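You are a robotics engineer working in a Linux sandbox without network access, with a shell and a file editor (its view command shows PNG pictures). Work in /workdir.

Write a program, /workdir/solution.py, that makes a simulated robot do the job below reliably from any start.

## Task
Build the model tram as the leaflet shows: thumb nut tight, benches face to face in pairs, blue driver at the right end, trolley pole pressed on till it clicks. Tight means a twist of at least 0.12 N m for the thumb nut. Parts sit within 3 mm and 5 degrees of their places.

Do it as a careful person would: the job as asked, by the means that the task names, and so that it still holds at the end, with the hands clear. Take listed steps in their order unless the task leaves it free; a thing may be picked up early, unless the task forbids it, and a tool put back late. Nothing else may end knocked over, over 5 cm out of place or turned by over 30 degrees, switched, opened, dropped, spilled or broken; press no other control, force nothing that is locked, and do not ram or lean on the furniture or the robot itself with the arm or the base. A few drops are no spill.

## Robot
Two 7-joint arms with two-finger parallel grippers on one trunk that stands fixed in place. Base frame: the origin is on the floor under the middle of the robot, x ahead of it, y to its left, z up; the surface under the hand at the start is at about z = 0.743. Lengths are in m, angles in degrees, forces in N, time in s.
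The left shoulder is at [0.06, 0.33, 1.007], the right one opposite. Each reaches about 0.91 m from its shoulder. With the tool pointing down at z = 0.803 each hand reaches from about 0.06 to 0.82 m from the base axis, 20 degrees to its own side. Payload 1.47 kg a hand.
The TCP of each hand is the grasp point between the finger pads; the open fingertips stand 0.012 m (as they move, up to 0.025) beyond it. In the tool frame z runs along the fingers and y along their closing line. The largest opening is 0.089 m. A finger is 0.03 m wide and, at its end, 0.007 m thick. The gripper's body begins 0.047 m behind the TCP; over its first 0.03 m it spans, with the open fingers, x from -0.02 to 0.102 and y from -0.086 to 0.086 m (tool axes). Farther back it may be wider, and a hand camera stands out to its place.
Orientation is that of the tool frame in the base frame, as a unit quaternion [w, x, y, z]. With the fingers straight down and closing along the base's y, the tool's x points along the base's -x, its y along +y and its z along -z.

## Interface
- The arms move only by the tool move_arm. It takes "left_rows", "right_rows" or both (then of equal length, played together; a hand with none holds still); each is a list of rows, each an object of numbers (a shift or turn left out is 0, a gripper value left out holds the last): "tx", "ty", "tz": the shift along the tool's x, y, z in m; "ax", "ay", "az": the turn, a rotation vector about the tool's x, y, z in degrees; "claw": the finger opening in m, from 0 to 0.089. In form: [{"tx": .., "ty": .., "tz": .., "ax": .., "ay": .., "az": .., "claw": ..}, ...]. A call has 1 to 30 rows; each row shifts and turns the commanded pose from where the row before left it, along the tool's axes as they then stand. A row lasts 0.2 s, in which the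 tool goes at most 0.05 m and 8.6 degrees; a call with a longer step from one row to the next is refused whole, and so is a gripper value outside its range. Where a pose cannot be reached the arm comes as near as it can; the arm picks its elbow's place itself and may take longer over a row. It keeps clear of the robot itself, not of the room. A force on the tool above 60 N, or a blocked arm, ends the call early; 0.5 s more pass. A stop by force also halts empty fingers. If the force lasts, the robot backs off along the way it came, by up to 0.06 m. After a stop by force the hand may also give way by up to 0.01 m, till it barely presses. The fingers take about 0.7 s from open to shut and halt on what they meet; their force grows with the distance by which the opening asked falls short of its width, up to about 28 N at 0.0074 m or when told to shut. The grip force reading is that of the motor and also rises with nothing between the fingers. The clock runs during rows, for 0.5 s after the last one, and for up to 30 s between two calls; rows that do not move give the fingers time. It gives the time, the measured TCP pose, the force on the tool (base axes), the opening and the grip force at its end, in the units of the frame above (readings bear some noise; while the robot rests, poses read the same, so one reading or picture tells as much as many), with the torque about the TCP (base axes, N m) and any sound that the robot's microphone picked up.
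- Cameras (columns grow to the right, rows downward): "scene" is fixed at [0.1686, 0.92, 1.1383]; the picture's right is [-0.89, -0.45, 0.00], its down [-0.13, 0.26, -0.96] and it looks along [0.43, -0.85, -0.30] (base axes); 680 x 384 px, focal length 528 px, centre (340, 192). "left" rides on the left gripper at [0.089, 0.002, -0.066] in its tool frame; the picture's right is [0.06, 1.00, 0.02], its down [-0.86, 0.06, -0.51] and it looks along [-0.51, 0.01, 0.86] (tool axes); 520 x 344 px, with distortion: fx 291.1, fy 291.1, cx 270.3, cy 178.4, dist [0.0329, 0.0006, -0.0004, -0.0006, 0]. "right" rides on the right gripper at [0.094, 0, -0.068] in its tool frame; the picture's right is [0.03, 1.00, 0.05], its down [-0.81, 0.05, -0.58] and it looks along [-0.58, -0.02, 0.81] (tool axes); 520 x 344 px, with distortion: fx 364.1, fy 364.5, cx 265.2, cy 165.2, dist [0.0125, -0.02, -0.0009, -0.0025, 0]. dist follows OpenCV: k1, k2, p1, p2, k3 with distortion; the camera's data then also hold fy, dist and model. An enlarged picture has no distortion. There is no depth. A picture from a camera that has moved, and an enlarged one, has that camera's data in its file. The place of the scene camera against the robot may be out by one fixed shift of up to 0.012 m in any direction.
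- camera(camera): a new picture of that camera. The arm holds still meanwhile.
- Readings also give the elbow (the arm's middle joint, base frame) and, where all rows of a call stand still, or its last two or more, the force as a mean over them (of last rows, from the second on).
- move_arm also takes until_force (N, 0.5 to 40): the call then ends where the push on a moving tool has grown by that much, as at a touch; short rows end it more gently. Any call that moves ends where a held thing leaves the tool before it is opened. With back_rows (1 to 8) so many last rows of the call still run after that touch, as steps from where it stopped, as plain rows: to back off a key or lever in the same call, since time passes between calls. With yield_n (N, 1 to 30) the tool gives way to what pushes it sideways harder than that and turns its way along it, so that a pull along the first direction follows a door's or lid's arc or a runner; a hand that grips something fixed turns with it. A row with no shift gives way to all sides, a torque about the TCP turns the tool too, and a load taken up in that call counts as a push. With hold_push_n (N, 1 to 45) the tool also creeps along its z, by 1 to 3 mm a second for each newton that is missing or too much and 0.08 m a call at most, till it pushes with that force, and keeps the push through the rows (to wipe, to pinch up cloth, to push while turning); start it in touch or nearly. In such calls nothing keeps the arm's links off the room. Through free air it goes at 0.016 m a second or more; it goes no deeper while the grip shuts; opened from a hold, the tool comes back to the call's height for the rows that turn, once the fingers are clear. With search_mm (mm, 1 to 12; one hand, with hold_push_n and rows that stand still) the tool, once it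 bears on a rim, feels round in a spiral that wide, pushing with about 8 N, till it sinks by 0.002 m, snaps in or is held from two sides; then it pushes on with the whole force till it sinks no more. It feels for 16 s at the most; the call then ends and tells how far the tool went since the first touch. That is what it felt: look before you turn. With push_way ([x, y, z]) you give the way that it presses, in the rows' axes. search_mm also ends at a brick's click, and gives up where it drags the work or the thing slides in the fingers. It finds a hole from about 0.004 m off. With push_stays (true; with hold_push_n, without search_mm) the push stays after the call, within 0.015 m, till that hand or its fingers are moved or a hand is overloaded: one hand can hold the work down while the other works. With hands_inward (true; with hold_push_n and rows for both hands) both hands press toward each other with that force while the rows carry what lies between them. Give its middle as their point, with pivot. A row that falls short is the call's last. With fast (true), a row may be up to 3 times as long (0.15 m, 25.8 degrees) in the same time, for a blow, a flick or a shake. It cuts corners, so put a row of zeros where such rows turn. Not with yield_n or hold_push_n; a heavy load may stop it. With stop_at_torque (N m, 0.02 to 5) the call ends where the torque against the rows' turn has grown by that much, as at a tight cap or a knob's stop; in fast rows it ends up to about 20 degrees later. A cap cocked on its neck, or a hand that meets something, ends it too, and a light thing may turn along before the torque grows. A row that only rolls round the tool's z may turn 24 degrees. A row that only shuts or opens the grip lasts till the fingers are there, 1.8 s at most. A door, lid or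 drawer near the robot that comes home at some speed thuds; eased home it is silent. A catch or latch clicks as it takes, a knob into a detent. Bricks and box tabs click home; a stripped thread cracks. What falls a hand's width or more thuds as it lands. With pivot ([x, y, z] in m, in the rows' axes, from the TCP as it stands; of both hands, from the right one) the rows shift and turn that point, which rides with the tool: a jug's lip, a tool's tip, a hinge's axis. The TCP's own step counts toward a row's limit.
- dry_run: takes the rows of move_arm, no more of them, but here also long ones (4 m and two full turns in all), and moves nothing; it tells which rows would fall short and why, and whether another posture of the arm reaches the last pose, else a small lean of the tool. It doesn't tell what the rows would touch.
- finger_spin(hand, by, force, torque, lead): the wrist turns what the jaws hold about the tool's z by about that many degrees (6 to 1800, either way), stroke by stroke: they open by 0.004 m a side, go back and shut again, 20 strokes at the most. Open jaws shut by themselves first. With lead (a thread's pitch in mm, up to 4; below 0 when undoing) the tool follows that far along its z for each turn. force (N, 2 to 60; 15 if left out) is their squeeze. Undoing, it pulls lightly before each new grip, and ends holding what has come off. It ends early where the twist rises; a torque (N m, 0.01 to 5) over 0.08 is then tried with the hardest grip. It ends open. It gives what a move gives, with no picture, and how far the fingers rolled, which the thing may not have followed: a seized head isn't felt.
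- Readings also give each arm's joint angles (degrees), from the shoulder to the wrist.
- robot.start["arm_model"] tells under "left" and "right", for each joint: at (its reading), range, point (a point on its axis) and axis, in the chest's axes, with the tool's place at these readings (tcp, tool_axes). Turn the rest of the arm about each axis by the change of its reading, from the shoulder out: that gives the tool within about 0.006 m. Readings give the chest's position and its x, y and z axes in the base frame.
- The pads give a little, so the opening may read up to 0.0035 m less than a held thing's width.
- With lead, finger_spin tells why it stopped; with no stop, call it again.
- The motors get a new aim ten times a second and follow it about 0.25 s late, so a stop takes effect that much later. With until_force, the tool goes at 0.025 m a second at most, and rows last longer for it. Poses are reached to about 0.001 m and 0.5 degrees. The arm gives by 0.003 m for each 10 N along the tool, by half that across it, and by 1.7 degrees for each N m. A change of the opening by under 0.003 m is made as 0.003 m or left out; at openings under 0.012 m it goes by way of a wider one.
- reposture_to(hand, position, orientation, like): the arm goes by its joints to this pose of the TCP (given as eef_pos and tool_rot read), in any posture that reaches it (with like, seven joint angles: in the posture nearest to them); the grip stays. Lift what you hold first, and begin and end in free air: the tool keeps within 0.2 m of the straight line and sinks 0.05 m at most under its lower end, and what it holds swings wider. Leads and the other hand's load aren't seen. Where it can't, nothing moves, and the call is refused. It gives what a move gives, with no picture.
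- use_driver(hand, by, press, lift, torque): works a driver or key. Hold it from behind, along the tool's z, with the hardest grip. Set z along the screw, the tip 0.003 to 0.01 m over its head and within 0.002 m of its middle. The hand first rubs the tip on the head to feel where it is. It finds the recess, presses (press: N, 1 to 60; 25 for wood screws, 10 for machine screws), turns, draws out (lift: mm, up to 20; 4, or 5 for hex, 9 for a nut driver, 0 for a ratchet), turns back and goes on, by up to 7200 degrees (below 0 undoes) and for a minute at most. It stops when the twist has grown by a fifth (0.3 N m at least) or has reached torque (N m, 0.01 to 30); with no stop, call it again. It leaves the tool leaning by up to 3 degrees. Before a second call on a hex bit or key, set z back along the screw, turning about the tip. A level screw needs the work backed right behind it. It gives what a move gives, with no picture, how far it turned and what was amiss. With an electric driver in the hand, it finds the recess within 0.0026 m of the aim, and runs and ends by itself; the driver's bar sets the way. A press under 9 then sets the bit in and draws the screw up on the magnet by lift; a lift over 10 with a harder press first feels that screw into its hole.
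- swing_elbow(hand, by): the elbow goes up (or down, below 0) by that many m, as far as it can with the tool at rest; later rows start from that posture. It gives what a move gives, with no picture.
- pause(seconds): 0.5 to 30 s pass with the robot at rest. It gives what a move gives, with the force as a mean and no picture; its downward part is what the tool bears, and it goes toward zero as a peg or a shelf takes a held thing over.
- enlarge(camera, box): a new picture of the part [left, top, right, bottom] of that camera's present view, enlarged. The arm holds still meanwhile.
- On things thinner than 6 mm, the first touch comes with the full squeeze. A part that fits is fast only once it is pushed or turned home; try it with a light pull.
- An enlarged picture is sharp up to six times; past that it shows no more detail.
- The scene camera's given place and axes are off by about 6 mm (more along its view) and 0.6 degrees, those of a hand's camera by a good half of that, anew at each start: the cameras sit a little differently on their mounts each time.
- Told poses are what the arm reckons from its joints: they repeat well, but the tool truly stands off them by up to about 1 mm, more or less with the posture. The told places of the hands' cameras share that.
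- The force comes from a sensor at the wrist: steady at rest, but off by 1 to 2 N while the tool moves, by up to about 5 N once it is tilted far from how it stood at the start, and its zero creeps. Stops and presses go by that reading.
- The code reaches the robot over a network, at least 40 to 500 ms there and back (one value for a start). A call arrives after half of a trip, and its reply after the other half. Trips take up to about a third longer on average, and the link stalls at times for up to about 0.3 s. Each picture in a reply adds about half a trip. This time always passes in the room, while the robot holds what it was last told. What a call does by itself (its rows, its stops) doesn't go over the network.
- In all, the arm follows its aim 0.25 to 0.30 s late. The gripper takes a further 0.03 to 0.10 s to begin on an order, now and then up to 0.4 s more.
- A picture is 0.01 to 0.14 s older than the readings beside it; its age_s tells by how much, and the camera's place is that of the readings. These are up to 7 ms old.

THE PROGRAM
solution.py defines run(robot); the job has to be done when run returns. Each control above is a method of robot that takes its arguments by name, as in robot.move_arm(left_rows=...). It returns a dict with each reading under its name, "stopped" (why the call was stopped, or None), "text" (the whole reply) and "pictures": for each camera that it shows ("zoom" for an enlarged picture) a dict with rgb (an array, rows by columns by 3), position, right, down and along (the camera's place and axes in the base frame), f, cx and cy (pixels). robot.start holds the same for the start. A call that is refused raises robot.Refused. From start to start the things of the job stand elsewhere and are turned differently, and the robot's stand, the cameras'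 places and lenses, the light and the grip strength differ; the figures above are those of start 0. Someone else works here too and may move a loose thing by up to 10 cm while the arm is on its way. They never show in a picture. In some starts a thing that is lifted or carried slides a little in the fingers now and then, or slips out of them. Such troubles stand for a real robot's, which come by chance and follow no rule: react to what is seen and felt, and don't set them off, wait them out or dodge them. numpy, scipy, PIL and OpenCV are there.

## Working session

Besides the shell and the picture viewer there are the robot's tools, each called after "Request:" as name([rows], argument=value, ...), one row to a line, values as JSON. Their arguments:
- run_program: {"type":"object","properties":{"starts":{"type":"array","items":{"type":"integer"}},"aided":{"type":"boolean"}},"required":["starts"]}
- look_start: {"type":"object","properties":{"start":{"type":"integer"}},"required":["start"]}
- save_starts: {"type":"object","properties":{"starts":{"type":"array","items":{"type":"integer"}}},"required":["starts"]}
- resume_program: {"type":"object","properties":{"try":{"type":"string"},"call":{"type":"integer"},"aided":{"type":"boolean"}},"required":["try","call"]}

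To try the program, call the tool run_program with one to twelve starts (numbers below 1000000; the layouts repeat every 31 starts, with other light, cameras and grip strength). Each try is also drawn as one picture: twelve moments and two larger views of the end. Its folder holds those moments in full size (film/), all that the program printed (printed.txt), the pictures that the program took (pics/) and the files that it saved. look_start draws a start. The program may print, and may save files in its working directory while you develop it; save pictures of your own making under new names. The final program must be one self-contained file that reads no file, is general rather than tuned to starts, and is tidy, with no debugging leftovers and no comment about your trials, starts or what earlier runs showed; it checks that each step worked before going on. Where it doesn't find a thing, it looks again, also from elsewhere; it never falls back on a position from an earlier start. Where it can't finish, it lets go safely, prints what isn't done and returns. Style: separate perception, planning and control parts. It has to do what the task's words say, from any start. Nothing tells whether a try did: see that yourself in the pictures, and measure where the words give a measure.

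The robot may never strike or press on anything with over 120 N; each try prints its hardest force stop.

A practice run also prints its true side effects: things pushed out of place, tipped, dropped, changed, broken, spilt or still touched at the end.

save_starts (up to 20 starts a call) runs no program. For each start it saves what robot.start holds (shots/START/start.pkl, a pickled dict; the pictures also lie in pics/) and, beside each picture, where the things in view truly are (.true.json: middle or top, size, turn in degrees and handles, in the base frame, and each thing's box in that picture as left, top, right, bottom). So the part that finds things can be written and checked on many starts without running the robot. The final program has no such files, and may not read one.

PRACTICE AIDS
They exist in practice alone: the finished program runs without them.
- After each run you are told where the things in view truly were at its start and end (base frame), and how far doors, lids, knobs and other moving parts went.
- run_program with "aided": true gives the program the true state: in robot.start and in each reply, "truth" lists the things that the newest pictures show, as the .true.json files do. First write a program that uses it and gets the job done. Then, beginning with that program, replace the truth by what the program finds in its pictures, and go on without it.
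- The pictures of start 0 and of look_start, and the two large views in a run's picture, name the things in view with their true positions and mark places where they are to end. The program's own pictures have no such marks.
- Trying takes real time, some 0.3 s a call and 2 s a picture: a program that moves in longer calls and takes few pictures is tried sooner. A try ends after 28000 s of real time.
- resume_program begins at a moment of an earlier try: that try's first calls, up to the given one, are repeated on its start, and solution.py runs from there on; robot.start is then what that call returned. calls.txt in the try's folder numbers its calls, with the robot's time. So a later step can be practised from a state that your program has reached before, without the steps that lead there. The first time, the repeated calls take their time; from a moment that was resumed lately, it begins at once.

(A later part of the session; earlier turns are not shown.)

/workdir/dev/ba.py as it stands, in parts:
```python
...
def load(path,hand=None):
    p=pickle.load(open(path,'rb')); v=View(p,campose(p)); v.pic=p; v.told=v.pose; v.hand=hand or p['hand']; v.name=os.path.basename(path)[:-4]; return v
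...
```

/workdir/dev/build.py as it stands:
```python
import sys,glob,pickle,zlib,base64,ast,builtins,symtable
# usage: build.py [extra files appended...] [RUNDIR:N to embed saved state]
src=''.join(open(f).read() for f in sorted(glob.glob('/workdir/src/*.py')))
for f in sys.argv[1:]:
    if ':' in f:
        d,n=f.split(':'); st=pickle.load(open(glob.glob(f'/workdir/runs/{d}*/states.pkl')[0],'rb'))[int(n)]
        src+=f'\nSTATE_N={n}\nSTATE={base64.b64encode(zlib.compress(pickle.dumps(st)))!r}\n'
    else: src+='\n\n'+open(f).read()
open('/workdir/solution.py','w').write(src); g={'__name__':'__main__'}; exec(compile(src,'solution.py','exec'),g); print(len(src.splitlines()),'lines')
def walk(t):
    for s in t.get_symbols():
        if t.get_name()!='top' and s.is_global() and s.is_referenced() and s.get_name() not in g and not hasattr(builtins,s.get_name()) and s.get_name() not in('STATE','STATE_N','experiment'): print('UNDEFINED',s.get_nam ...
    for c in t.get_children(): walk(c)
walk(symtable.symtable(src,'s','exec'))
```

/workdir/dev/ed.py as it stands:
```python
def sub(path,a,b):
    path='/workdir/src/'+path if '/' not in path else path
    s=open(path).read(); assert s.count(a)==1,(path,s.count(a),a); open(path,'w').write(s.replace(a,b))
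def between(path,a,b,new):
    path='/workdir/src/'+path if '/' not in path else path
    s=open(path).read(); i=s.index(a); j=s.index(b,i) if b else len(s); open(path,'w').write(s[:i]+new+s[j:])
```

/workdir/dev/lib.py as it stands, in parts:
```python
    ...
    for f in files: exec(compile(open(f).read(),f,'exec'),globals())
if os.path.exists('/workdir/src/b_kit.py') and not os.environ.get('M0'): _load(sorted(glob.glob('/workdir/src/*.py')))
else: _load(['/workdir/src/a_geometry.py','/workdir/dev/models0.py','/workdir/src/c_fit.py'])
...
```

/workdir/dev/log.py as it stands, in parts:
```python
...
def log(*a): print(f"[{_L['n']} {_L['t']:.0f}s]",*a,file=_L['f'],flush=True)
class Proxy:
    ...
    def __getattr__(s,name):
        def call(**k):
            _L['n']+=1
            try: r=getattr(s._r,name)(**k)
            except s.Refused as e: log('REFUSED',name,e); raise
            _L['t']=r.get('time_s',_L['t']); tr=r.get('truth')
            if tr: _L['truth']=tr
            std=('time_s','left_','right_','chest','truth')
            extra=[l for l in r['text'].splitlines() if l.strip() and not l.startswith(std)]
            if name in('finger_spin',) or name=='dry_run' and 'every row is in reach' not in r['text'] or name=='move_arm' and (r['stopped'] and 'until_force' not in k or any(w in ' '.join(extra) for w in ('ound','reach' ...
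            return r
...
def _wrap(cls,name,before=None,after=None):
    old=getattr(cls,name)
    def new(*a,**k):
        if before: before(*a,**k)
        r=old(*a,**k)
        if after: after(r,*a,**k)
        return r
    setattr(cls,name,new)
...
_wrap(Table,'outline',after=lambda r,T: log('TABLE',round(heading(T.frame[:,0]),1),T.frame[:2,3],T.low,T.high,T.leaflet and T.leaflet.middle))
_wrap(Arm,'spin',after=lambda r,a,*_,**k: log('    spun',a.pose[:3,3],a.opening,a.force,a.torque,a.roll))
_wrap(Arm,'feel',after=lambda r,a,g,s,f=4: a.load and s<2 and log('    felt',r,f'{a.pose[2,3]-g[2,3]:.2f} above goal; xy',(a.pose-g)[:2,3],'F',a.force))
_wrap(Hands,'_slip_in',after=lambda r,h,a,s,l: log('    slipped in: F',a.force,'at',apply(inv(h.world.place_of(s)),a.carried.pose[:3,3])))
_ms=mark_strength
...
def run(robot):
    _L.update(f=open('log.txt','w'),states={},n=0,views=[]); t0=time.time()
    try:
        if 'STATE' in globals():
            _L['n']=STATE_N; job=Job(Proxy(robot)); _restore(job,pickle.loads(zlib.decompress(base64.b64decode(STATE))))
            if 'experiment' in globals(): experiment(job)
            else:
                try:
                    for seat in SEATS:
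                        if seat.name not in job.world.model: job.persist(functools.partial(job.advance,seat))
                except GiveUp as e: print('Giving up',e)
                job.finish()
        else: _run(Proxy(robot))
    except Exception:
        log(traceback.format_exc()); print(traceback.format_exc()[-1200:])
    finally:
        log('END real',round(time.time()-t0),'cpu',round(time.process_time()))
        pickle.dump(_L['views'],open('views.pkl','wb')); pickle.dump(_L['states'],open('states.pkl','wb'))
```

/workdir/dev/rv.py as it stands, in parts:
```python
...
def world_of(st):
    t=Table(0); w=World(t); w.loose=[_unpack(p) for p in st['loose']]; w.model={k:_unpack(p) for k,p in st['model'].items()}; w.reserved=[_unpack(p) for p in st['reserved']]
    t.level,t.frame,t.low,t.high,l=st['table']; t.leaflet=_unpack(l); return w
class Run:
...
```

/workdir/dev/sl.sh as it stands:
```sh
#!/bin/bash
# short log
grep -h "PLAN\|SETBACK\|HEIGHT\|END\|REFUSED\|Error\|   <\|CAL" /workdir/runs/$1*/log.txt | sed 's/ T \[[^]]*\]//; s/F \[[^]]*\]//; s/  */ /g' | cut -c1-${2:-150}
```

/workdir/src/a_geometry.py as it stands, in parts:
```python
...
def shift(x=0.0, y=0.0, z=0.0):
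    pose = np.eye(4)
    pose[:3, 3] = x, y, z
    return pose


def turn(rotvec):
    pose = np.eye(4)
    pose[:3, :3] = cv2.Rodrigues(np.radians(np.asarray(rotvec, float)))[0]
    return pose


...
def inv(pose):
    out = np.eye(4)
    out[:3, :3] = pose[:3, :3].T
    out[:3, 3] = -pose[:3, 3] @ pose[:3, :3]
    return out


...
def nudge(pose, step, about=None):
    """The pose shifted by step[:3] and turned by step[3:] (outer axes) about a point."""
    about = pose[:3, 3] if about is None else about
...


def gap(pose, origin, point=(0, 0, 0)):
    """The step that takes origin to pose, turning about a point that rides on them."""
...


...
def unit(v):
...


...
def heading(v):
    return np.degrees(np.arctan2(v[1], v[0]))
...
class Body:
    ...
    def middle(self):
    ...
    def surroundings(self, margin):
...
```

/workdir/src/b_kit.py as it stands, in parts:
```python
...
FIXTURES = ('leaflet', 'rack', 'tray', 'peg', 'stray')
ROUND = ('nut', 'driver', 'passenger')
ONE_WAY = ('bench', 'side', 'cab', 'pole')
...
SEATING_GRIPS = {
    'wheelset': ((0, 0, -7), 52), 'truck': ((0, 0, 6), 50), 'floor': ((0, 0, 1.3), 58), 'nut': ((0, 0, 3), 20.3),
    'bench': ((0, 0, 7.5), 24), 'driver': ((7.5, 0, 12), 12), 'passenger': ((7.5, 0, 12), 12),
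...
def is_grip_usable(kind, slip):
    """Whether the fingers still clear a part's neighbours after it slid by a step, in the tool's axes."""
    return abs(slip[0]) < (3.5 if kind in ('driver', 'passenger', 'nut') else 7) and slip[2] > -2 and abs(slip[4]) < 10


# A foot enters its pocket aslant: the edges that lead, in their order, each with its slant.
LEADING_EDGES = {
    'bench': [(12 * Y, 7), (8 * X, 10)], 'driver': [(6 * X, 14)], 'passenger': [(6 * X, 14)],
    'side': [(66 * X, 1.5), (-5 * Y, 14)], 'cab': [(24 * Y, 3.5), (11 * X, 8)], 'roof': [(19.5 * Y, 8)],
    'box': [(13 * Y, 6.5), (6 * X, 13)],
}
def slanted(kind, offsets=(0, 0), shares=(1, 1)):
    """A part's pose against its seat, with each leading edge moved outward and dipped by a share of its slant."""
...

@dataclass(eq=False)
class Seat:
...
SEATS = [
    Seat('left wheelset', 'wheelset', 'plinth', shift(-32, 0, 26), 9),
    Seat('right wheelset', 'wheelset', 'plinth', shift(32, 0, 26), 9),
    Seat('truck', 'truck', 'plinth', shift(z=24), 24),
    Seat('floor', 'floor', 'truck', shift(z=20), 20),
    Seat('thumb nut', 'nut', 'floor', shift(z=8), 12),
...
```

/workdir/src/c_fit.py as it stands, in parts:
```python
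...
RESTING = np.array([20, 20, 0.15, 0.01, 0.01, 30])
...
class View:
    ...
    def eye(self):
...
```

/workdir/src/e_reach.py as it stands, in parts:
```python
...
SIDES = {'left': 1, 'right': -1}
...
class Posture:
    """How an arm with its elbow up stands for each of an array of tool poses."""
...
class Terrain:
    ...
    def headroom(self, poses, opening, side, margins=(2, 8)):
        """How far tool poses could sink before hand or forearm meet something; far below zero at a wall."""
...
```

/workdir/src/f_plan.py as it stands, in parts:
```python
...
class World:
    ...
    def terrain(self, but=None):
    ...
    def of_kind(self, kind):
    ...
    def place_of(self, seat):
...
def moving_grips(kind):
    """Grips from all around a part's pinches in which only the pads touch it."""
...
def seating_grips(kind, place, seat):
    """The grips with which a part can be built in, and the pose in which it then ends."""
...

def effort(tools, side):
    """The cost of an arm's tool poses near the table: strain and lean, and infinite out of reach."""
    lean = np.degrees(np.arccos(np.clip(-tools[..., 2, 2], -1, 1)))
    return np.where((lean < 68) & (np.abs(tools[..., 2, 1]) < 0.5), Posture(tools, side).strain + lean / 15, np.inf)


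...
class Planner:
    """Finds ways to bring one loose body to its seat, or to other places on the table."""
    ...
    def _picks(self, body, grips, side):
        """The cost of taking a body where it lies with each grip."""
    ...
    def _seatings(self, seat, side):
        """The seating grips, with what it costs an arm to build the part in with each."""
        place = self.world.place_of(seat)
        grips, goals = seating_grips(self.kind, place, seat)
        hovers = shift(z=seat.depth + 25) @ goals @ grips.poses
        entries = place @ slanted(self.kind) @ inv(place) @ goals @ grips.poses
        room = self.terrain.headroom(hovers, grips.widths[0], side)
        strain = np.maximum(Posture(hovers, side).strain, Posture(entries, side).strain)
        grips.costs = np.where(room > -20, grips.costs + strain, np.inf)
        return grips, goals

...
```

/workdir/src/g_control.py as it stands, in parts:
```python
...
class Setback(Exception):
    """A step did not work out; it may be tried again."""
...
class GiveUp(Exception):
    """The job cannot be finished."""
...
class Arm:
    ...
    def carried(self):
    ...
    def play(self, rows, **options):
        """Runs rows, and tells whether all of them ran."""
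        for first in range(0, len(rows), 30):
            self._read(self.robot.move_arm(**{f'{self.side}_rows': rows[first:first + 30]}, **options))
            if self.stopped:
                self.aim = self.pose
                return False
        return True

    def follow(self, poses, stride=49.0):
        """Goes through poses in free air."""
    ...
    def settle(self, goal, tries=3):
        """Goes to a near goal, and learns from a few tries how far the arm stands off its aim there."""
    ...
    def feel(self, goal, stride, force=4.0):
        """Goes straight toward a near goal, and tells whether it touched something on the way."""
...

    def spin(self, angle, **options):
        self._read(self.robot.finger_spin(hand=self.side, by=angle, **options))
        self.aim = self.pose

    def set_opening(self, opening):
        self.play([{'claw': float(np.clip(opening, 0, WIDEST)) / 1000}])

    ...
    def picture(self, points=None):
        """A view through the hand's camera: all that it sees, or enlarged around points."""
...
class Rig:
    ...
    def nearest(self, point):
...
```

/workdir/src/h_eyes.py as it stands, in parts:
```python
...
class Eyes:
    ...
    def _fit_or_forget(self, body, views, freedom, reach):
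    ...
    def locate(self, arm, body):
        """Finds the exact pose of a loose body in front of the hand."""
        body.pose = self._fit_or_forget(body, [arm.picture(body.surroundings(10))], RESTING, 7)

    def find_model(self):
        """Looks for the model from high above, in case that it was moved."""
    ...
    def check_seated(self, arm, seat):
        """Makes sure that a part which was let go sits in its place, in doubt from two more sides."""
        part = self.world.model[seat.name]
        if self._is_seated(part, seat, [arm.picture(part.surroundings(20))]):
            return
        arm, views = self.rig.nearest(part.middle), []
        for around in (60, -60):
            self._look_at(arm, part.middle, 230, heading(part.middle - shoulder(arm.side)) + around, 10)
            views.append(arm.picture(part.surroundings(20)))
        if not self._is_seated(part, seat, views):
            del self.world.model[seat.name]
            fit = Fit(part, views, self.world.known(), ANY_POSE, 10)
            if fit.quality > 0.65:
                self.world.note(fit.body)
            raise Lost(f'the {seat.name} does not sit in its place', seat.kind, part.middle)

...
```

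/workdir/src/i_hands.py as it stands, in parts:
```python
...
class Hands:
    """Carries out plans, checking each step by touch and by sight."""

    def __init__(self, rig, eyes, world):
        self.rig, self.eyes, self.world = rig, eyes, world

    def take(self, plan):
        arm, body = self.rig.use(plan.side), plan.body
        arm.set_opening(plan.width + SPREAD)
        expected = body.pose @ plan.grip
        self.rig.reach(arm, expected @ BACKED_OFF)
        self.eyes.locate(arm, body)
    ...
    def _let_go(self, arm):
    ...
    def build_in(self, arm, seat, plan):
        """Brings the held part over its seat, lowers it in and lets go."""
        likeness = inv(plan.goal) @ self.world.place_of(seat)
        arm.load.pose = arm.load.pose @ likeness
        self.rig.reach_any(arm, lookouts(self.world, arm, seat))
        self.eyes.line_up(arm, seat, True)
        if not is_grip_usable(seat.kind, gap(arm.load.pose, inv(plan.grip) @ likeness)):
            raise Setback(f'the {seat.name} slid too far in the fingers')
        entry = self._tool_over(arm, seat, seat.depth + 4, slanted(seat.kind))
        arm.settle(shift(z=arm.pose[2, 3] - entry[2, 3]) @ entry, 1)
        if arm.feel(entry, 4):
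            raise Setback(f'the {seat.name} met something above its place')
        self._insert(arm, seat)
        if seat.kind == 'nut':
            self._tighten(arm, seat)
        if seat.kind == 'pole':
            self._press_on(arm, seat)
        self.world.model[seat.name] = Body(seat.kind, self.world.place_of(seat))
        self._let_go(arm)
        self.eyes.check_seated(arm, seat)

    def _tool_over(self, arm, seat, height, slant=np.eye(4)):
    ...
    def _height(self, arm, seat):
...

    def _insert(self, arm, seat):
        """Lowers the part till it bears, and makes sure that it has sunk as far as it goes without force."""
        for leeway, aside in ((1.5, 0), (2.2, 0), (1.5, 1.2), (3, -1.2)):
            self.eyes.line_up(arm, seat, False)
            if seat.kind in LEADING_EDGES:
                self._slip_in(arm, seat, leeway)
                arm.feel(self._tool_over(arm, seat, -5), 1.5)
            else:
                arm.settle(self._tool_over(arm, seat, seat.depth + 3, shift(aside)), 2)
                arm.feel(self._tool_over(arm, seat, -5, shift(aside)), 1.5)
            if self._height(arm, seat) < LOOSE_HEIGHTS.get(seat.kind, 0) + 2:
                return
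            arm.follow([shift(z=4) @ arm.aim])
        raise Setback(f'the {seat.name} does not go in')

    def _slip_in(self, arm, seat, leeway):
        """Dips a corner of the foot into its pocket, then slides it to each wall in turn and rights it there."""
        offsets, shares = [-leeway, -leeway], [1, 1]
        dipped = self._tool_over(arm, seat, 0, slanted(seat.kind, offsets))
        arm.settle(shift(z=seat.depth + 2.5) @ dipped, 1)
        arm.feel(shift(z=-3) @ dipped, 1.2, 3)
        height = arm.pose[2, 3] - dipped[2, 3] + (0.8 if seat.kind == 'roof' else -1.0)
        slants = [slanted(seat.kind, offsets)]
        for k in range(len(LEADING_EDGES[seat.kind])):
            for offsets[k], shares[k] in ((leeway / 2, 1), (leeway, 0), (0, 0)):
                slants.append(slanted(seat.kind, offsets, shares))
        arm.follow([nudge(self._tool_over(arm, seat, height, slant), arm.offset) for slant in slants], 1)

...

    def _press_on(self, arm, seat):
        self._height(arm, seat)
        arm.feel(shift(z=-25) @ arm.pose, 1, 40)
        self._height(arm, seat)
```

```bash
cd /workdir && grep "spun" runs/025_start3/log.txt | cut -c1-150; awk '/PLAN bench 3/{p=1} /PLAN driver/{p=0} p' runs/025_start7/log.txt | grep -v "check_load" | cut -c1-170; cd dev; python3 - <<'E'
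from rv import *
R=Run('025_start7'); w=world_of(R.states[469]); seat=[s for s in SEATS if s.name=='far side'][0]
b=w.of_kind('side')[0]; P=Planner(w,b); place=w.place_of(seat)
grips,goals=seating_grips('side',place,seat)
for side in SIDES:
    for nm,t in (('hover',shift(z=30)@goals@grips.poses),('entry',place@slanted('side')@inv(place)@goals@grips.poses)):
        p=Posture(t,side); print(side,nm,p.stretch,p.bend,p.roll,P.terrain.headroom(t,4,side))
for n,d in R.meta.items():
    if d['tag']=='line_up' and 240<n<345: p=Posture(d['tool'],d['side']); print(n,d['side'],p.stretch.round(),p.bend.round(),p.roll.round(),gap(d['state']['arms'][d['side']]['aim'],d['tool']))
E
```

```text
[293 578s]     spun [460.9 119.4 815.8] 30.700000000000003 [0.4 0.2 0.1] [-0.03  0.07  0.  ] -158.1
[294 655s]     spun [460.9 120.9 813.2] 30.0 [0.2 0.2 0.3] [-0.03  0.03  0.  ] -118.5
[295 702s]     spun [459.6 121.4 813.6] 30.700000000000003 [0.2 0.5 0.1] [-0.08  0.02  0.01] -31.1
[296 718s]     spun [459.3 120.6 814.2] 29.5 [0.1 0.4 0.1] [-0.06  0.01  0.  ] -69.4
[297 755s]     spun [457.1 122.4 815.6] 29.5 [0.4 0.5 0.1] [-0.06  0.04  0.  ] 103.3
[298 818s]     spun [455.5 122.7 814.5] 29.5 [0.3 0.5 0.2] [-0.07  0.02  0.  ] -175.5
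[299 876s]     spun [455.9 123.3 813.9] 29.5 [-0.1  0.4  0. ] [-0.05 -0.02  0.01] -157.8
[300 923s]     spun [456.8 125.4 813.4] 29.5 [0.5 0.6 0.1] [-0.08  0.05  0.  ] -99.5
[301 969s]     spun [456.4 125.1 813.4] 29.5 [0.3 0.5 0.1] [-0.07  0.03  0.  ] -34.9
[279 581s] PLAN bench 3 right bench [443. 235. 763.] cost 0.0 w24 lean 0 seat
[285 594s]     fit _fit_or_forget bench q=0.82 n=863 [-1.12 -1.17 -0.04 -0.    0.    0.07]
[289 601s]   grasp 24.0/24 [-0.39  0.    0.59  0.   -0.16  0.  ] [-1.4  0.9  1.3]
[294 609s]     fit line_up floor q=0.82 n=651 [-1.28 -0.48  0.11 -0.    0.   -0.06]
[298 614s]     fit line_up floor q=0.87 n=564 [-0.15  0.18 -0.01 -0.   -0.    0.06]
[300 619s]     felt True 2.63 above goal; xy [ 0.76 -0.81] F [-0.6  1.   1.3]
[301 624s]     slipped in: F [-1.7  1.   3.4] at [-0.21  1.64  0.05]
[302 626s]     felt True 4.75 above goal; xy [2.09 0.4 ] F [-1.2  2.2  1.8]
[302 626s]   HEIGHT bench 3 -0.25 F [-1.2  2.2  1.8] T [-0.15 -0.16  0.01] off [-0.02  2.36 -0.25]
[305 629s]     fit _is_seated floor q=0.85 n=278 [ 1.73  0.76 -0.01 -0.    0.    0.36]
[305 629s]     fit <genexpr> bench q=0.81 n=571 [ 0.29 -0.18  0.4   0.    0.   -0.22]
[305 629s]     fit <genexpr> bench q=0.87 n=574 [ 0.4  -0.56  1.16  2.04  0.33 -0.21]
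[305 629s] PLAN bench 4 right bench [ 480. -342.  763.] cost 6.6 w24 lean 0 [ 560. -320.  749.]
[309 635s]     fit _fit_or_forget bench q=0.89 n=870 [-0.58 -0.02  0.13  0.   -0.   -0.07]
[313 642s]   grasp 24.0/24 [-0.65  0.   -0.06  0.   -0.11  0.  ] [-1.3  0.9  0.9]
[319 652s]     felt True 5.26 above goal; xy [ 1.2 -0.5] F [-1.2  1.   1. ]
[319 652s]     note bench [ 561. -320.  763.] -60 [0. 0. 1.]
[321 655s] PLAN bench 4 right bench [ 561. -320.  763.] cost 0.0 w24 lean 0 seat
[325 663s]     fit _fit_or_forget bench q=0.91 n=561 [0.19 0.03 0.18 0.   0.   0.1 ]
[329 670s]   grasp 24.0/24 [0.38 0.   0.06 0.   0.31 0.  ] [-1.3  1.2  1.3]
[335 679s]     fit line_up floor q=0.80 n=811 [-0.33 -0.04  0.23 -0.    0.    0.05]
[339 684s]     fit line_up floor q=0.88 n=431 [ 0.48 -0.09 -0.14  0.    0.   -0.03]
[341 688s]     felt True 4.96 above goal; xy [-0.11  0.31] F [-1.4  1.   1.1]
[342 694s]     slipped in: F [-0.9  1.5  6.6] at [ 1.25 -3.92  5.31]
[343 695s]     felt True 10.21 above goal; xy [2.6  1.08] F [-1.   0.9  1.7]
[343 695s]   HEIGHT bench 4 5.20 F [-1.   0.9  1.7] T [-0.14 -0.17 -0.01] off [ 0.36 -2.89  5.2 ]
[346 696s]     fit line_up floor q=0.90 n=560 [-0.13  0.32 -0.1   0.   -0.    0.07]
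[348 701s]     felt True 5.35 above goal; xy [0.18 0.05] F [-1.3  0.9  1.5]
[349 707s]     slipped in: F [-1.7  0.3  0.6] at [ 0.62 -0.33  1.16]
[350 708s]     felt True 5.37 above goal; xy [0.07 0.7 ] F [-1.3  0.9  1. ]
[350 708s]   HEIGHT bench 4 0.36 F [-1.3  0.9  1. ] T [-0.19 -0.21  0.  ] off [ 0.5  -0.39  0.36]
[353 711s]     fit _is_seated floor q=0.96 n=233 [-0.1   0.1  -0.08 -0.    0.    0.08]
[353 711s]     fit <genexpr> bench q=0.84 n=358 [ 0.29  0.4   0.46  0.    0.   -0.57]
[353 711s]     fit <genexpr> bench q=0.87 n=363 [ 0.32  0.15  0.82  0.36  0.18 -0.81]
left hover [614.35 614.35] [71.76 71.76] [132.48 -47.52] [36.6 36.6]
left entry [662.17 662.17] [95.95 95.95] [127.94 -52.06] [31.26 31.26]
right hover [599.47 599.47] [68.67 68.67] [  73.48 -106.52] [36.6 36.6]
right entry [670.62 670.62] [100.02 100.02] [  74.27 -105.73] [31.26 31.26]
241 right 591.0 64.0 67.0 [-0.1   0.32  0.19 -0.02 -0.02  0.02]
242 right 591.0 64.0 67.0 [-0.1   0.32  0.19 -0.02 -0.02  0.02]
245 right 605.0 70.0 75.0 [ 0.06  0.01  0.87 -0.19  0.03 -0.04]
246 right 605.0 70.0 75.0 [ 0.06  0.01  0.87 -0.19  0.03 -0.04]
267 left 579.0 63.0 -48.0 [-2.22 -1.38 -2.08  0.35  0.6  -0.44]
268 left 579.0 63.0 -48.0 [-2.22 -1.38 -2.08  0.35  0.6  -0.44]
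271 left 520.0 39.0 -53.0 [-2.56 -0.46 -2.01  0.11  0.   -0.47]
272 left 520.0 39.0 -53.0 [-2.56 -0.46 -2.01  0.11  0.   -0.47]
293 right 566.0 62.0 -106.0 [ 1.83  0.72  0.44  0.4   0.11 -0.04]
294 right 566.0 62.0 -106.0 [ 1.83  0.72  0.44  0.4   0.11 -0.04]
297 right 582.0 66.0 -95.0 [ 1.88  0.4   0.33 -0.04 -0.01  0.12]
298 right 582.0 66.0 -95.0 [ 1.88  0.4   0.33 -0.04 -0.01  0.12]
334 right 560.0 60.0 -102.0 [ 0.66 -0.2  -0.89  0.13  0.21 -0.25]
335 right 560.0 60.0 -102.0 [ 0.66 -0.2  -0.89  0.13  0.21 -0.25]
338 right 534.0 50.0 -115.0 [ 1.51  0.42 -0.93 -0.21  0.39 -0.14]
339 right 534.0 50.0 -115.0 [ 1.51  0.42 -0.93 -0.21  0.39 -0.14]
```

View /workdir/runs/025_start3/film.png

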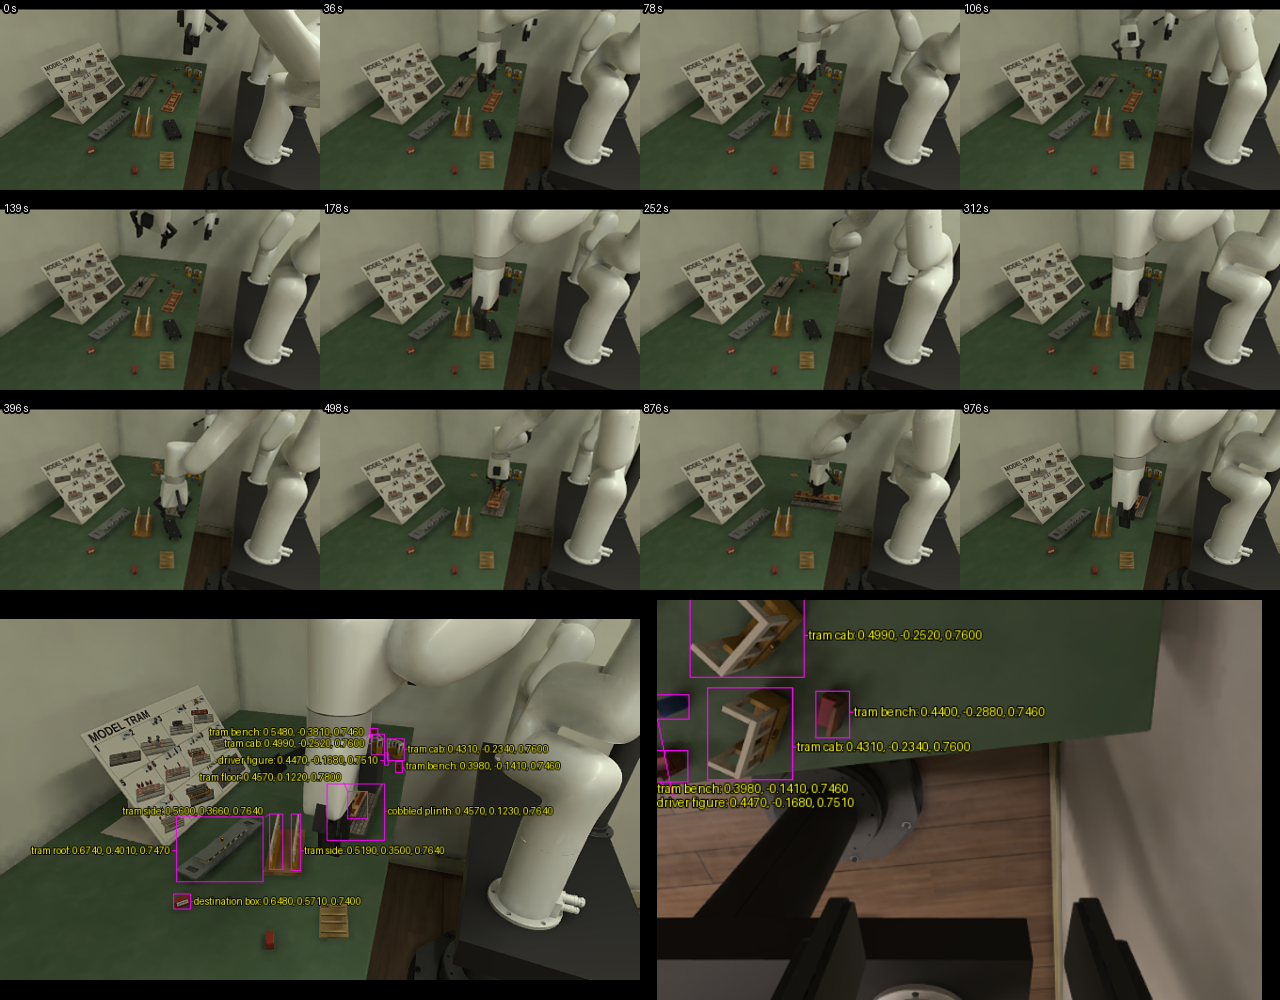

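```bash
cd /workdir && python3 - <<'E'
import sys; sys.path.insert(0,'dev')
from ed import *
between('b_kit.py','# A foot enters its pocket aslant','@dataclass(eq=False)','''def either_way(*edges):
    return list(itertools.product(*[[(edge, slant), (-edge, slant)] for edge, slant in edges]))


# A foot enters its pocket aslant. Each way of entry lists the edges that lead, in their order, with their slants.
ENTRIES = {
    'bench': either_way((12 * Y, 7), (8 * X, 10)), 'side': either_way((66 * X, 1.5), (-5 * Y, 12)),
    'cab': either_way((24 * Y, 3.5), (11 * X, 8)), 'roof': either_way((19.5 * Y, 8)),
    'box': either_way((13 * Y, 6.5), (6 * X, 13)),
    **dict.fromkeys(FIGURES, [((6 * X, 14),), *either_way((6 * Y, 14))]),
}


def slanted(entry, offsets=(0, 0), shares=(1, 1)):
    """A part's pose against its seat, with each leading edge moved outward and dipped by a share of its slant."""
    pose, corner = np.eye(4), np.zeros(3)
    for (edge, slant), offset, share in zip(entry, offsets, shares):
        pose = shift(*offset * unit(edge)) @ pose @ turn(np.cross(Z, unit(edge)) * slant * share)
        corner = corner + edge
    return shift(*corner) @ pose @ shift(*-corner)


''')
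sub('b_kit.py',"ROUND = ('nut', 'driver', 'passenger')","FIGURES = ('driver', 'passenger')\nROUND = ('nut', *FIGURES)")
sub('b_kit.py',"kind in ('driver', 'passenger', 'nut') else 7","kind in ROUND else 7")
sub('b_kit.py',"'nut': ((0, 0, 3), 20.3)","'nut': ((0, 0, 4.5), 20.3)")
sub('f_plan.py','''        entries = place @ slanted(self.kind) @ inv(place) @ goals @ grips.poses
''','''''')
sub('f_plan.py','''Posture(entries, side).strain)''','''entry_costs(self.kind, place, goals @ grips.poses, side).min(0))''')
sub('f_plan.py','''def effort(tools, side):''','''def entry_costs(kind, place, tools, side):
    """An arm's strain in each way of entry, given the tool's poses with the part seated."""
    return np.array([Posture(place @ slanted(entry) @ inv(place) @ tools, side).strain + 0.05 * rank
                     for rank, entry in enumerate(ENTRIES.get(kind, [()]))])


def best_entry(arm, place):
    kind = arm.load.kind
    return ENTRIES.get(kind, [()])[entry_costs(kind, place, place @ inv(arm.load.pose), arm.side).argmin()]


def effort(tools, side):''')
sub('g_control.py','''            if self.stopped:
                self.aim = self.pose
''','''            if self.stopped:
                self.aim, self.offset = self.pose, np.zeros(6)
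''')
between('g_control.py','    def spin(','    def set_opening','''    def twist(self, angle, rate, **options):
        """Rolls the tool about its own axis, and tells whether it got all the way."""
        aim = self.aim @ turn(Z * angle)
        count = int(abs(angle) / rate) + 1
        self.aim = aim
        return self.play([{'az': angle / count}] * count, **options)

''')
sub('g_control.py','''        aim = self.aim @ turn(Z * angle)
        count = int(abs(angle) / rate) + 1
        self.aim = aim
''','''        self.aim, count = self.aim @ turn(Z * angle), int(abs(angle) / rate) + 1
''')
sub('i_hands.py','''        entry = self._tool_over(arm, seat, seat.depth + 4, slanted(seat.kind))
        arm.settle(shift(z=arm.pose[2, 3] - entry[2, 3]) @ entry, 1)
        if arm.feel(entry, 4):
            raise Setback(f'the {seat.name} met something above its place')
        self._insert(arm, seat)''','''        entry = best_entry(arm, self.world.place_of(seat))
        hover = self._tool_over(arm, seat, seat.depth + 4, slanted(entry, (-1.5, -1.5)))
        arm.settle(shift(z=arm.pose[2, 3] - hover[2, 3]) @ hover, 1)
        if arm.feel(hover, 4):
            raise Setback(f'the {seat.name} met something above its place')
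        self._insert(arm, seat, entry)''')
sub('i_hands.py','def _insert(self, arm, seat):','def _insert(self, arm, seat, entry):')
sub('i_hands.py','''            if seat.kind in LEADING_EDGES:
                self._slip_in(arm, seat, leeway)''','''            if entry:
                self._slip_in(arm, seat, entry, leeway)''')
between('i_hands.py','    def _slip_in','    def _press_on','''    def _slip_in(self, arm, seat, entry, leeway):
        """Dips a corner of the foot into its pocket, then slides it to each wall in turn and rights it there."""
        offsets, shares = [-leeway, -leeway], [1, 1]
        slants = [slanted(entry, offsets)]
        dipped = self._tool_over(arm, seat, 0, slants[0])
        arm.settle(shift(z=seat.depth + 2.5) @ dipped, 1)
        arm.feel(shift(z=-3) @ dipped, 1.2, 3)
        height = arm.pose[2, 3] - dipped[2, 3] + (0.8 if seat.kind == 'roof' else -1.0)
        for k in range(len(entry)):
            for offsets[k], shares[k] in ((leeway / 2, 1), (leeway, 0), (0, 0)):
                slants.append(slanted(entry, offsets, shares))
        arm.follow([nudge(self._tool_over(arm, seat, height, slant), arm.offset) for slant in slants], 1)

    def _tighten(self, arm, seat):
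        """Turns the nut down its post, stroke by stroke, till the wrist has twice felt it tight."""
        height, was_tight = self._height(arm, seat), False
        for _ in range(20):
            arm.set_opening(arm.width + 10)
            arm.twist(30 * np.ceil((-self.STROKE / 2 - arm.roll * self.ROLL_SENSE) / 30), 23)
            centred = shift(*self.world.place_of(seat)[:3, 3] + Z * height - arm.carried.pose[:3, 3]) @ arm.pose
            arm.settle(centred, 1)
            arm.set_opening(0)
            arm.follow([shift(z=-2.5) @ arm.aim])
            start = arm.pose
            is_tight = not arm.twist(self.STROKE, 20 if height > 1.8 else 5, stop_at_torque=self.NUT_TORQUE)
            if is_tight and was_tight and height < 2:
                return
            was_tight = is_tight
            height = max(0.0, height - (-gap(arm.pose, start)[5] + 20) % 360 / 360)
        self._let_go(arm)
        raise GiveUp('the thumb nut does not get tight')

''')
sub('i_hands.py','''by touch and by sight."""
''','''by touch and by sight."""
    STROKE, NUT_TORQUE = 240.0, 0.17
''')
sub('i_hands.py',"30 * np.ceil((-self.STROKE / 2 - arm.roll * self.ROLL_SENSE) / 30)","30 * round((arm.roll - self.STROKE / 2) / 30)")
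sub('i_hands.py',"(-gap(arm.pose, start)[5] + 20) % 360 / 360)","(start - arm.roll) / 360)")
sub('i_hands.py',"start = arm.pose\n","start = arm.roll\n")
sub('h_eyes.py','''        body.pose = self._fit_or_forget(body, [arm.picture(body.surroundings(10))], RESTING, 7)''','''        looks_round = body.kind in FIGURES and abs(body.pose[2, 2]) > 0.9
        freedom = RESTING * (1, 1, 1, 1, 1, 0.001 if looks_round else 1)
        body.pose = self._fit_or_forget(body, [arm.picture(body.surroundings(10))], freedom, 7)''')
sub('h_eyes.py','''            return
        arm, views = self.rig.nearest(part.middle), []''','''            return
        self.find_model()
        arm, views = self.rig.nearest(part.middle), []''')
s=open('dev/log.py').read()
s=s.replace("_wrap(Arm,'spin',after=lambda r,a,*_,**k: log('    spun',a.pose[:3,3],a.opening,a.force,a.torque,a.roll))","_wrap(Arm,'twist',before=lambda a,*_,**k: setattr(a,'_f',a.force),after=lambda r,a,*_,**k: k and log('    spun',a.pose[:3,3],round(a.opening,1),a._f,a.force,a.torque,a.roll,a.stopped))")
open('dev/log.py','w').write(s)
E
python3 dev/build.py dev/log.py 025_start3:270
```

```text
2389 lines
```

Request:
resume_program(try="025_start3", call=270, aided=true)

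```text
start 3: the program ran to its end; ended at 757 s after 152 calls; force stops 0; side effects: tram bench2 is still touched; picture: runs/026_start3/film.png
truly, at the start (base frame, m): cobbled plinth middle [0.716, 0.036, 0.764], turned -84.0 degrees; wheelset middle [0.706, 0.231, 0.743], turned 75.0 degrees; wheelset middle [0.603, -0.321, 0.743], turned 116.0 degrees; tram truck middle [0.411, 0.339, 0.745], turned -54.0 degrees; tram floor middle [0.488, 0.104, 0.736], turned 93.0 degrees; tram bench middle [0.398, -0.141, 0.746], turned 9.0 degrees; tram bench middle [0.399, -0.036, 0.746], turned -87.0 degrees; tram bench middle [0.548, -0.381, 0.746], turned 82.0 degrees; tram bench middle [0.44, -0.288, 0.746], turned 68.0 degrees; driver figure middle [0.447, -0.168, 0.751], turned -50.0 degrees; passenger figure middle [0.535, -0.045, 0.751], turned -173.0 degrees; tram side middle [0.519, 0.35, 0.764], turned -69.0 degrees; tram side middle [0.56, 0.366, 0.764], turned 111.0 degrees; tram cab middle [0.499, -0.252, 0.76], turned -141.0 degrees; tram cab middle [0.431, -0.234, 0.76], turned -120.0 degrees; tram roof middle [0.674, 0.401, 0.747], turned 84.0 degrees
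truly, at the end (base frame, m): cobbled plinth middle [0.462, 0.118, 0.764], turned -92.0 degrees; tram truck middle [0.462, 0.117, 0.769], turned 88.0 degrees; tram floor middle [0.462, 0.117, 0.78], turned 88.0 degrees; tram bench middle [0.398, -0.141, 0.746], turned 9.0 degrees; tram bench middle [0.463, 0.171, 0.793], turned -92.0 degrees; tram bench middle [0.44, -0.288, 0.746], turned 68.0 degrees; driver figure middle [0.447, -0.168, 0.751], turned -50.0 degrees; tram side middle [0.519, 0.35, 0.764], turned -69.0 degrees; tram side middle [0.56, 0.366, 0.764], turned 111.0 degrees; tram cab middle [0.499, -0.252, 0.76], turned -141.0 degrees; tram cab middle [0.431, -0.234, 0.76], turned -120.0 degrees; tram roof middle [0.674, 0.401, 0.747], turned 84.0 degrees; destination box middle [0.648, 0.571, 0.74], turned -39.0 degrees; destination box middle [0.456, 0.585, 0.74], turned -150.0 degrees; wall holder middle [0.539, 0.358, 0.736], turned -69.0 degrees; wheel rest middle [0.375, 0.498, 0.736], turned -69.0 degrees
Setback: the model is not where it was
Traceback (most recent call last):
  File "solution.py", line 2378, in run
    if seat.name not in job.world.model: job.persist(functools.partial(job.advance,seat))
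                                         ~~~~~~~~~~~^^^^^^^^^^^^^^^^^^^^^^^^^^^^^^^^^^^^^
  File "solution.py", line 2186, in persist
    if step():
       ~~~~^^
  File "solution.py", line 2328, in new
    r=old(*a,**k)
  File "solution.py", line 2252, in advance
    self.carry_out(min(filter(None, plans), key=lambda plan: plan.cost), seat)
    ~~~~~~~~~~~~~~^^^^^^^^^^^^^^^^^^^^^^^^^^^^^^^^^^^^^^^^^^^^^^^^^^^^^^^^^^^^
  File "solution.py", line 2328, in new
    r=old(*a,**k)
  File "solution.py", line 2277, in carry_out
    self.hands.build_in(arm, seat, plan)
    ~~~~~~~~~~~~~~~~~~~^^^^^^^^^^^^^^^^^
  File "solution.py", line 2089, in build_in
    self._insert(arm, seat, entry)
    ~~~~~~~~~~~~^^^^^^^^^^^^^^^^^^
  File "solution.py", line 2109, in _insert
    self._slip_in(arm, seat, entry, leeway)
    ~~~~~~~~~~~~~^^^^^^^^^^^^^^^^^^^^^^^^^^
  File "solution.py", line 2329, in new
    if after: after(r,*a,**k)
              ~~~~~^^^^^^^^^^
TypeError: <lambda>() takes 5 positional arguments but 6 were given
```

```bash
cd /workdir && grep "spun" runs/026*/log.txt | cut -c1-250; dev/sl.sh 026 250
```

```text
[300 520s]     spun [461.3 118.9 818.9] 19.5 [-1.9  1.3  6.5] [0.5 1.4 4.4] [0.01 0.09 0.02] -110.2 None
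[306 531s]     spun [461.1 119.6 818.1] 20.8 [-2.2  1.4  6. ] [-1.2 -0.4  4.4] [-0.1   0.05  0.  ] -110.4 None
[312 543s]     spun [461.7 119.6 817.8] 20.8 [-1.6  1.6  6.1] [0.7 0.9 4. ] [-0.02  0.05  0.01] -110.0 None
[318 555s]     spun [461.3 119.3 816.8] 19.2 [-1.5  1.5  4.1] [0.7 2.  3.4] [-0.06  0.05  0.02] -109.7 None
[324 566s]     spun [461.2 118.5 816.6] 20.8 [-2.1  1.4  6. ] [ 0.3 -0.2  3.8] [0.   0.11 0.01] -109.8 None
[330 578s]     spun [460.3 119.3 816.1] 20.8 [-2.   1.6  6.4] [0.1 0.3 4.2] [-0.02  0.1   0.01] -110.5 None
[336 589s]     spun [460.6 119.5 814.7] 19.2 [-1.2  1.2  4.4] [-0.7  1.4  4.6] [-0.09  0.11  0.01] -110.1 None
[343 609s]     spun [462.7 119.7 813.9] 20.8 [-1.6  1.3  6.3] [0.4 0.9 4.3] [-0.07  0.08  0.02] -109.7 None
[350 629s]     spun [460.8 118.3 814.1] 20.8 [-1.8  1.9  6.7] [ 0.2 -0.7  4. ] [-0.02  0.1   0.06] -109.4 None
[356 639s]     spun [461.8 119.8 813.8] 19.5 [-1.1  1.3  4.5] [0.7 0.7 0.6] [-0.09  0.05 -0.11] 113.2 stopped in row 3 (left hand): the torque grew by the amount asked; the commanded pose is now the measured one
[362 647s]     spun [461.4 118.5 813.5] 19.2 [-1.6  1.1  4.4] [0.  0.4 0.5] [-0.05  0.02 -0.07] 102.8 stopped in row 3 (left hand): the torque grew by the amount asked; the commanded pose is now the measured one
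[272 0s] PLAN thumb nut left nut [582. 36. 738.] cost 0.0 w20.3 lean 0 seat
[294 509s] HEIGHT thumb nut 6.11 off [0.36 0.39 6.11]
[294 509s] HEIGHT thumb nut 6.11 off [0.36 0.39 6.11]
[356 639s] < move_arm left joints allow a turn about the tool's z of: [330.0, -60.0] | stopped in row 3 (left hand): the torque grew by the amount asked; the commanded pose is now the measured one
[362 647s] < move_arm left joints allow a turn about the tool's z of: [320.0, -70.0] | stopped in row 3 (left hand): the torque grew by the amount asked; the commanded pose is now the measured one
[365 650s] PLAN bench 1 right bench [ 549. -382. 746.] cost 0.0 w24 lean 0 seat
[381 679s] SETBACK the model is not where it was 1
[402 718s] PLAN bench 1 left bench [643. 42. 746.] cost 0.0 w24 lean 0 seat
TypeError: <lambda>() takes 5 positional arguments but 6 were given
[422 757s] END real 302 cpu 11
```

```bash
cd /workdir && python3 - <<'E'
import sys; sys.path.insert(0,'dev')
from ed import *
between('i_hands.py','    def _tighten','    def _press_on','''    def _tighten(self, arm, seat):
        """Turns the nut down its post, stroke by stroke, till the wrist has twice felt it tight."""
        height, was_tight = self._height(arm, seat), False
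        for _ in range(20):
            arm.set_opening(arm.width + 10)
            arm.twist(30 * round((arm.roll - self.STROKE / 2) / 30), 23)
            arm.settle(shift(*self.world.place_of(seat)[:3, 3] + Z * height - arm.carried.pose[:3, 3]) @ arm.pose, 1)
            roll, rate = arm.roll, 2 if was_tight else 4 if height < 1.5 else 20
            is_tight = self._stroke(arm, rate)
            if is_tight and was_tight and height < 2:
                return
            height, was_tight = max(0.0, height - self.PITCH * (roll - arm.roll) / 360), is_tight
        self._let_go(arm)
        raise GiveUp('the thumb nut does not get tight')

    def _stroke(self, arm, rate):
        """Turns the nut, bearing down so that the plinth stays put; tells whether the twist reached its mark."""
        unloaded = arm.torque[2]
        arm.set_opening(0)
        arm.follow([shift(z=-3.2) @ arm.aim])
        missing = np.clip(self.NUT_TORQUE - (arm.torque[2] - unloaded), 0.08, 0.3)
        return not arm.twist(self.STROKE, rate, stop_at_torque=float(missing)) and 'torque' in arm.stopped

''')
sub('i_hands.py',"STROKE, NUT_TORQUE = 240.0, 0.17","STROKE, PITCH, NUT_TORQUE = 240.0, 1.0, 0.17")
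sub('i_hands.py','''        self._let_go(arm)
        self.eyes.check_seated(arm, seat)''','''        self._let_go(arm)
        self.eyes.check_seated(arm, seat)
        if seat.kind == 'nut':
            self.eyes.find_model()''')
s=open('dev/log.py').read()
s=s.replace("after=lambda r,h,a,s,l: log('    slipped in","after=lambda r,h,a,s,e,l: log('    slipped in")
s=s.replace("r['stopped'] and 'until_force' not in k","r['stopped'] and 'until_force' not in k and 'stop_at_torque' not in k")
s=s.replace("std=('time_s','left_','right_','chest','truth')","std=('time_s','left_','right_','chest','truth','left joints allow','right joints allow')")
s=s.replace("_L['n']=STATE_N; job","_L['n']=STATE_N; job")
open('dev/log.py','w').write(s)
E
python3 dev/build.py dev/log.py 025_start3:270
```

```text
2395 lines
```

Request:
resume_program(try="025_start3", call=270, aided=true)

```text
start 3: the program ran to its end; ended at 803 s after 178 calls; force stops 0; side effects: none; picture: runs/027_start3/film.png
truly, at the start (base frame, m): cobbled plinth middle [0.716, 0.036, 0.764], turned -84.0 degrees; wheelset middle [0.706, 0.231, 0.743], turned 75.0 degrees; wheelset middle [0.603, -0.321, 0.743], turned 116.0 degrees; tram truck middle [0.411, 0.339, 0.745], turned -54.0 degrees; tram floor middle [0.488, 0.104, 0.736], turned 93.0 degrees; tram bench middle [0.398, -0.141, 0.746], turned 9.0 degrees; tram bench middle [0.399, -0.036, 0.746], turned -87.0 degrees; tram bench middle [0.548, -0.381, 0.746], turned 82.0 degrees; tram bench middle [0.44, -0.288, 0.746], turned 68.0 degrees; driver figure middle [0.447, -0.168, 0.751], turned -50.0 degrees; passenger figure middle [0.535, -0.045, 0.751], turned -173.0 degrees; tram side middle [0.519, 0.35, 0.764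], turned -69.0 degrees; tram side middle [0.56, 0.366, 0.764], turned 111.0 degrees; tram cab middle [0.499, -0.252, 0.76], turned -141.0 degrees; tram cab middle [0.431, -0.234, 0.76], turned -120.0 degrees; tram roof middle [0.674, 0.401, 0.747], turned 84.0 degrees
truly, at the end (base frame, m): cobbled plinth middle [0.462, 0.118, 0.764], turned -83.0 degrees; tram truck middle [0.463, 0.117, 0.769], turned 97.0 degrees; tram floor middle [0.463, 0.117, 0.78], turned 97.0 degrees; tram bench middle [0.466, 0.094, 0.793], turned -83.0 degrees; tram bench middle [0.46, 0.141, 0.793], turned 97.0 degrees; tram bench middle [0.44, -0.288, 0.746], turned 68.0 degrees; driver figure middle [0.447, -0.168, 0.751], turned -50.0 degrees; tram side middle [0.519, 0.35, 0.764], turned -69.0 degrees; tram side middle [0.56, 0.366, 0.764], turned 111.0 degrees; tram cab middle [0.499, -0.252, 0.76], turned -141.0 degrees; tram cab middle [0.431, -0.234, 0.76], turned -120.0 degrees; tram roof middle [0.674, 0.401, 0.747], turned 84.0 degrees; destination box middle [0.648, 0.571, 0.74], turned -39.0 degrees; destination box middle [0.456, 0.585, 0.74], turned -150.0 degrees; thumb nut middle [0.462, 0.118, 0.79], turned 103.0 degrees; wheel rest middle [0.375, 0.498, 0.736], turned -69.0 degrees
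Giving up no bench can be reached
Not done: bench 4, driver, passenger, near side, far side, right cab, left cab, roof, right destination box, left destination box, trolley pole
```

```bash
cd /workdir && grep "spun" runs/027*/log.txt | tail -3| cut -c1-150; dev/sl.sh 027 250
```

```text
[350 623s]     spun [462.1 119.3 813.7] 20.8 [-1.3  1.6  6.4] [ 1.8 -0.1  3.1] [0.03 0.08 0.02] -108.9 None
[356 633s]     spun [461.8 119.5 814.1] 19.5 [-2.1  1.7  6.1] [ 0.2 -0.1  0.3] [-0.04  0.04 -0.1 ] 108.3 stopped in row 5 (left hand): the torque grew
[362 640s]     spun [461.5 119.6 814.1] 19.5 [-0.9  1.3  5.6] [-0.2  0.   0.7] [ 0.01  0.12 -0.12] 107.4 stopped in row 2 (left hand): the torque grew
[272 0s] PLAN thumb nut left nut [582. 36. 738.] cost 0.0 w20.3 lean 0 seat
[294 509s] HEIGHT thumb nut 6.30 off [ 0. -0.14 6.3 ]
[294 509s] HEIGHT thumb nut 6.30 off [ 0. -0.14 6.3 ]
[369 650s] PLAN bench 1 right bench [ 549. -382. 746.] cost 0.0 w24 lean 0 seat
[393 696s] HEIGHT bench 1 0.39 off [ 0.43 -0.11 0.39]
[396 699s] PLAN bench 2 right bench [ 520. -161. 746.] cost 0.0 w24 lean 0 seat
[417 742s] HEIGHT bench 2 -0.45 off [ 0.53 -1.36 -0.45]
[420 744s] PLAN bench 3 left bench [ 399. -141. 746.] cost 0.0 w24 lean 0 seat
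[443 788s] HEIGHT bench 3 0.42 off [ 0.33 -0.26 0.42]
[448 802s] END real 351 cpu 17
```

```bash
cd /workdir && python3 - <<'E'
import sys; sys.path.insert(0,'dev')
from ed import *
sub('i_hands.py','''            if is_tight and was_tight and height < 2:
                return
''','''            if is_tight and was_tight and height < 2:
                # The wrist springs back a little at a stop, so the last touch goes forward without one.
                arm.follow([self.BEAR_DOWN @ arm.aim])
                arm.twist(7, 2)
                return
''')
sub('i_hands.py',"arm.follow([shift(z=-3.2) @ arm.aim])","arm.follow([self.BEAR_DOWN @ arm.aim])")
sub('i_hands.py',"240.0, 1.0, 0.17\n","240.0, 1.0, 0.17\n    BEAR_DOWN = shift(z=-3.2)\n")
E
cd dev; python3 - <<'E'
from rv import *
R=Run('027'); w=world_of(R.states[max(R.states)]); seat=[s for s in SEATS if s.name=='bench 4'][0]
for b in w.loose: print(b.kind,b.middle.round(),round(heading(b.pose[:,0])),b.shape.high-b.shape.low if b.kind=='stray' else '')
b=w.of_kind('bench')[0]; P=Planner(w,b)
for side in SIDES:
    g,goals=P._seatings(seat,side); print(side,g.costs,effort(b.pose@g.poses,side),P.terrain.headroom(b.pose@g.poses,38,side)); c=P._picks(b,moving_grips('bench'),side); print(np.isfinite(c).sum())
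E
```

```text
passenger [534. -45. 751.] -31 
peg [ 712. -156.  739.] 55 
pole [ 605. -100.  740.] 111 
rack [543. 360. 736.] 110 
side [563. 368. 764.] -70 
roof [675. 401. 747.] 84 
box [516. 326. 740.] 21 
tray [375. 497. 735.] 111 
box [456. 585. 740.] 30 
box [648. 571. 740.] 141 
stray [491. 380. 739.] 21 [ 6.68 85.04 13.52]
stray [520. 302. 738.] 20 [ 6.39 20.26 13.08]
cab [ 432. -234.  760.] -120 
cab [ 500. -253.  760.] -141 
driver [ 448. -168.  751.] 3 
bench [ 441. -289.  746.] 68 
stray [ 461. -254.  749.] 70 [23.74 20.09 33.63]
stray [ 521. -277.  747.] 1 [20.88 17.11 29.16]
stray [ 456. -297.  741.] 81 [13.14 10.21 18.81]
left [1.59 0.05] [inf inf] [-10.56 -10.56]
0
right [1.5  0.05] [0. 0.] [-10.56 -10.56]
0
```

```bash
cd /workdir && grep "note" runs/025_start3/log.txt | awk '{printf "%s %s %s %s %s; ",$1,$4,$5,$6,$7}' | cut -c1-1800; echo; cd dev; python3 rv.py 025_start3 $(grep "note stray\|note rack\|note box" ../runs/025_start3/log.txt | sed 's/\[\([0-9]*\) .*/\1/' | uniq | head -9)
```

```text
[73 plinth [716. 36. 764.]; [73 nut [582. 36. 738.]; [73 passenger [534. -45. 751.]; [74 floor [488. 105. 736.]; [75 peg [ 712. -156.; [76 bench [398. -35. 746.]; [77 wheelset [706. 232. 743.]; [78 pole [ 605. -100.; [82 side [560. 367. 760.]; [82 rack [543. 360. 736.]; [82 side [563. 368. 764.]; [83 roof [675. 401. 747.]; [84 truck [411. 340. 745.]; [84 box [516. 326. 740.]; [88 tray [375. 497. 735.]; [89 box [456. 585. 740.]; [90 box [648. 571. 740.]; [91 stray [491. 380. 739.]; [92 stray [520. 302. 738.]; [99 cab [ 432. -234.; [100 cab [ 500. -253.; [101 bench [ 399. -141.; [102 driver [ 448. -168.; [106 bench [ 441. -289.; [107 bench [ 549. -382.; [108 wheelset [ 603. -322.; [109 stray [ 461. -254.; [113 stray [ 521. -277.; [114 stray [ 456. -297.; [136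 floor [ 760. -320.; [154 bench [ 520. -161.; [170 plinth [460. 119. 764.]; 
```

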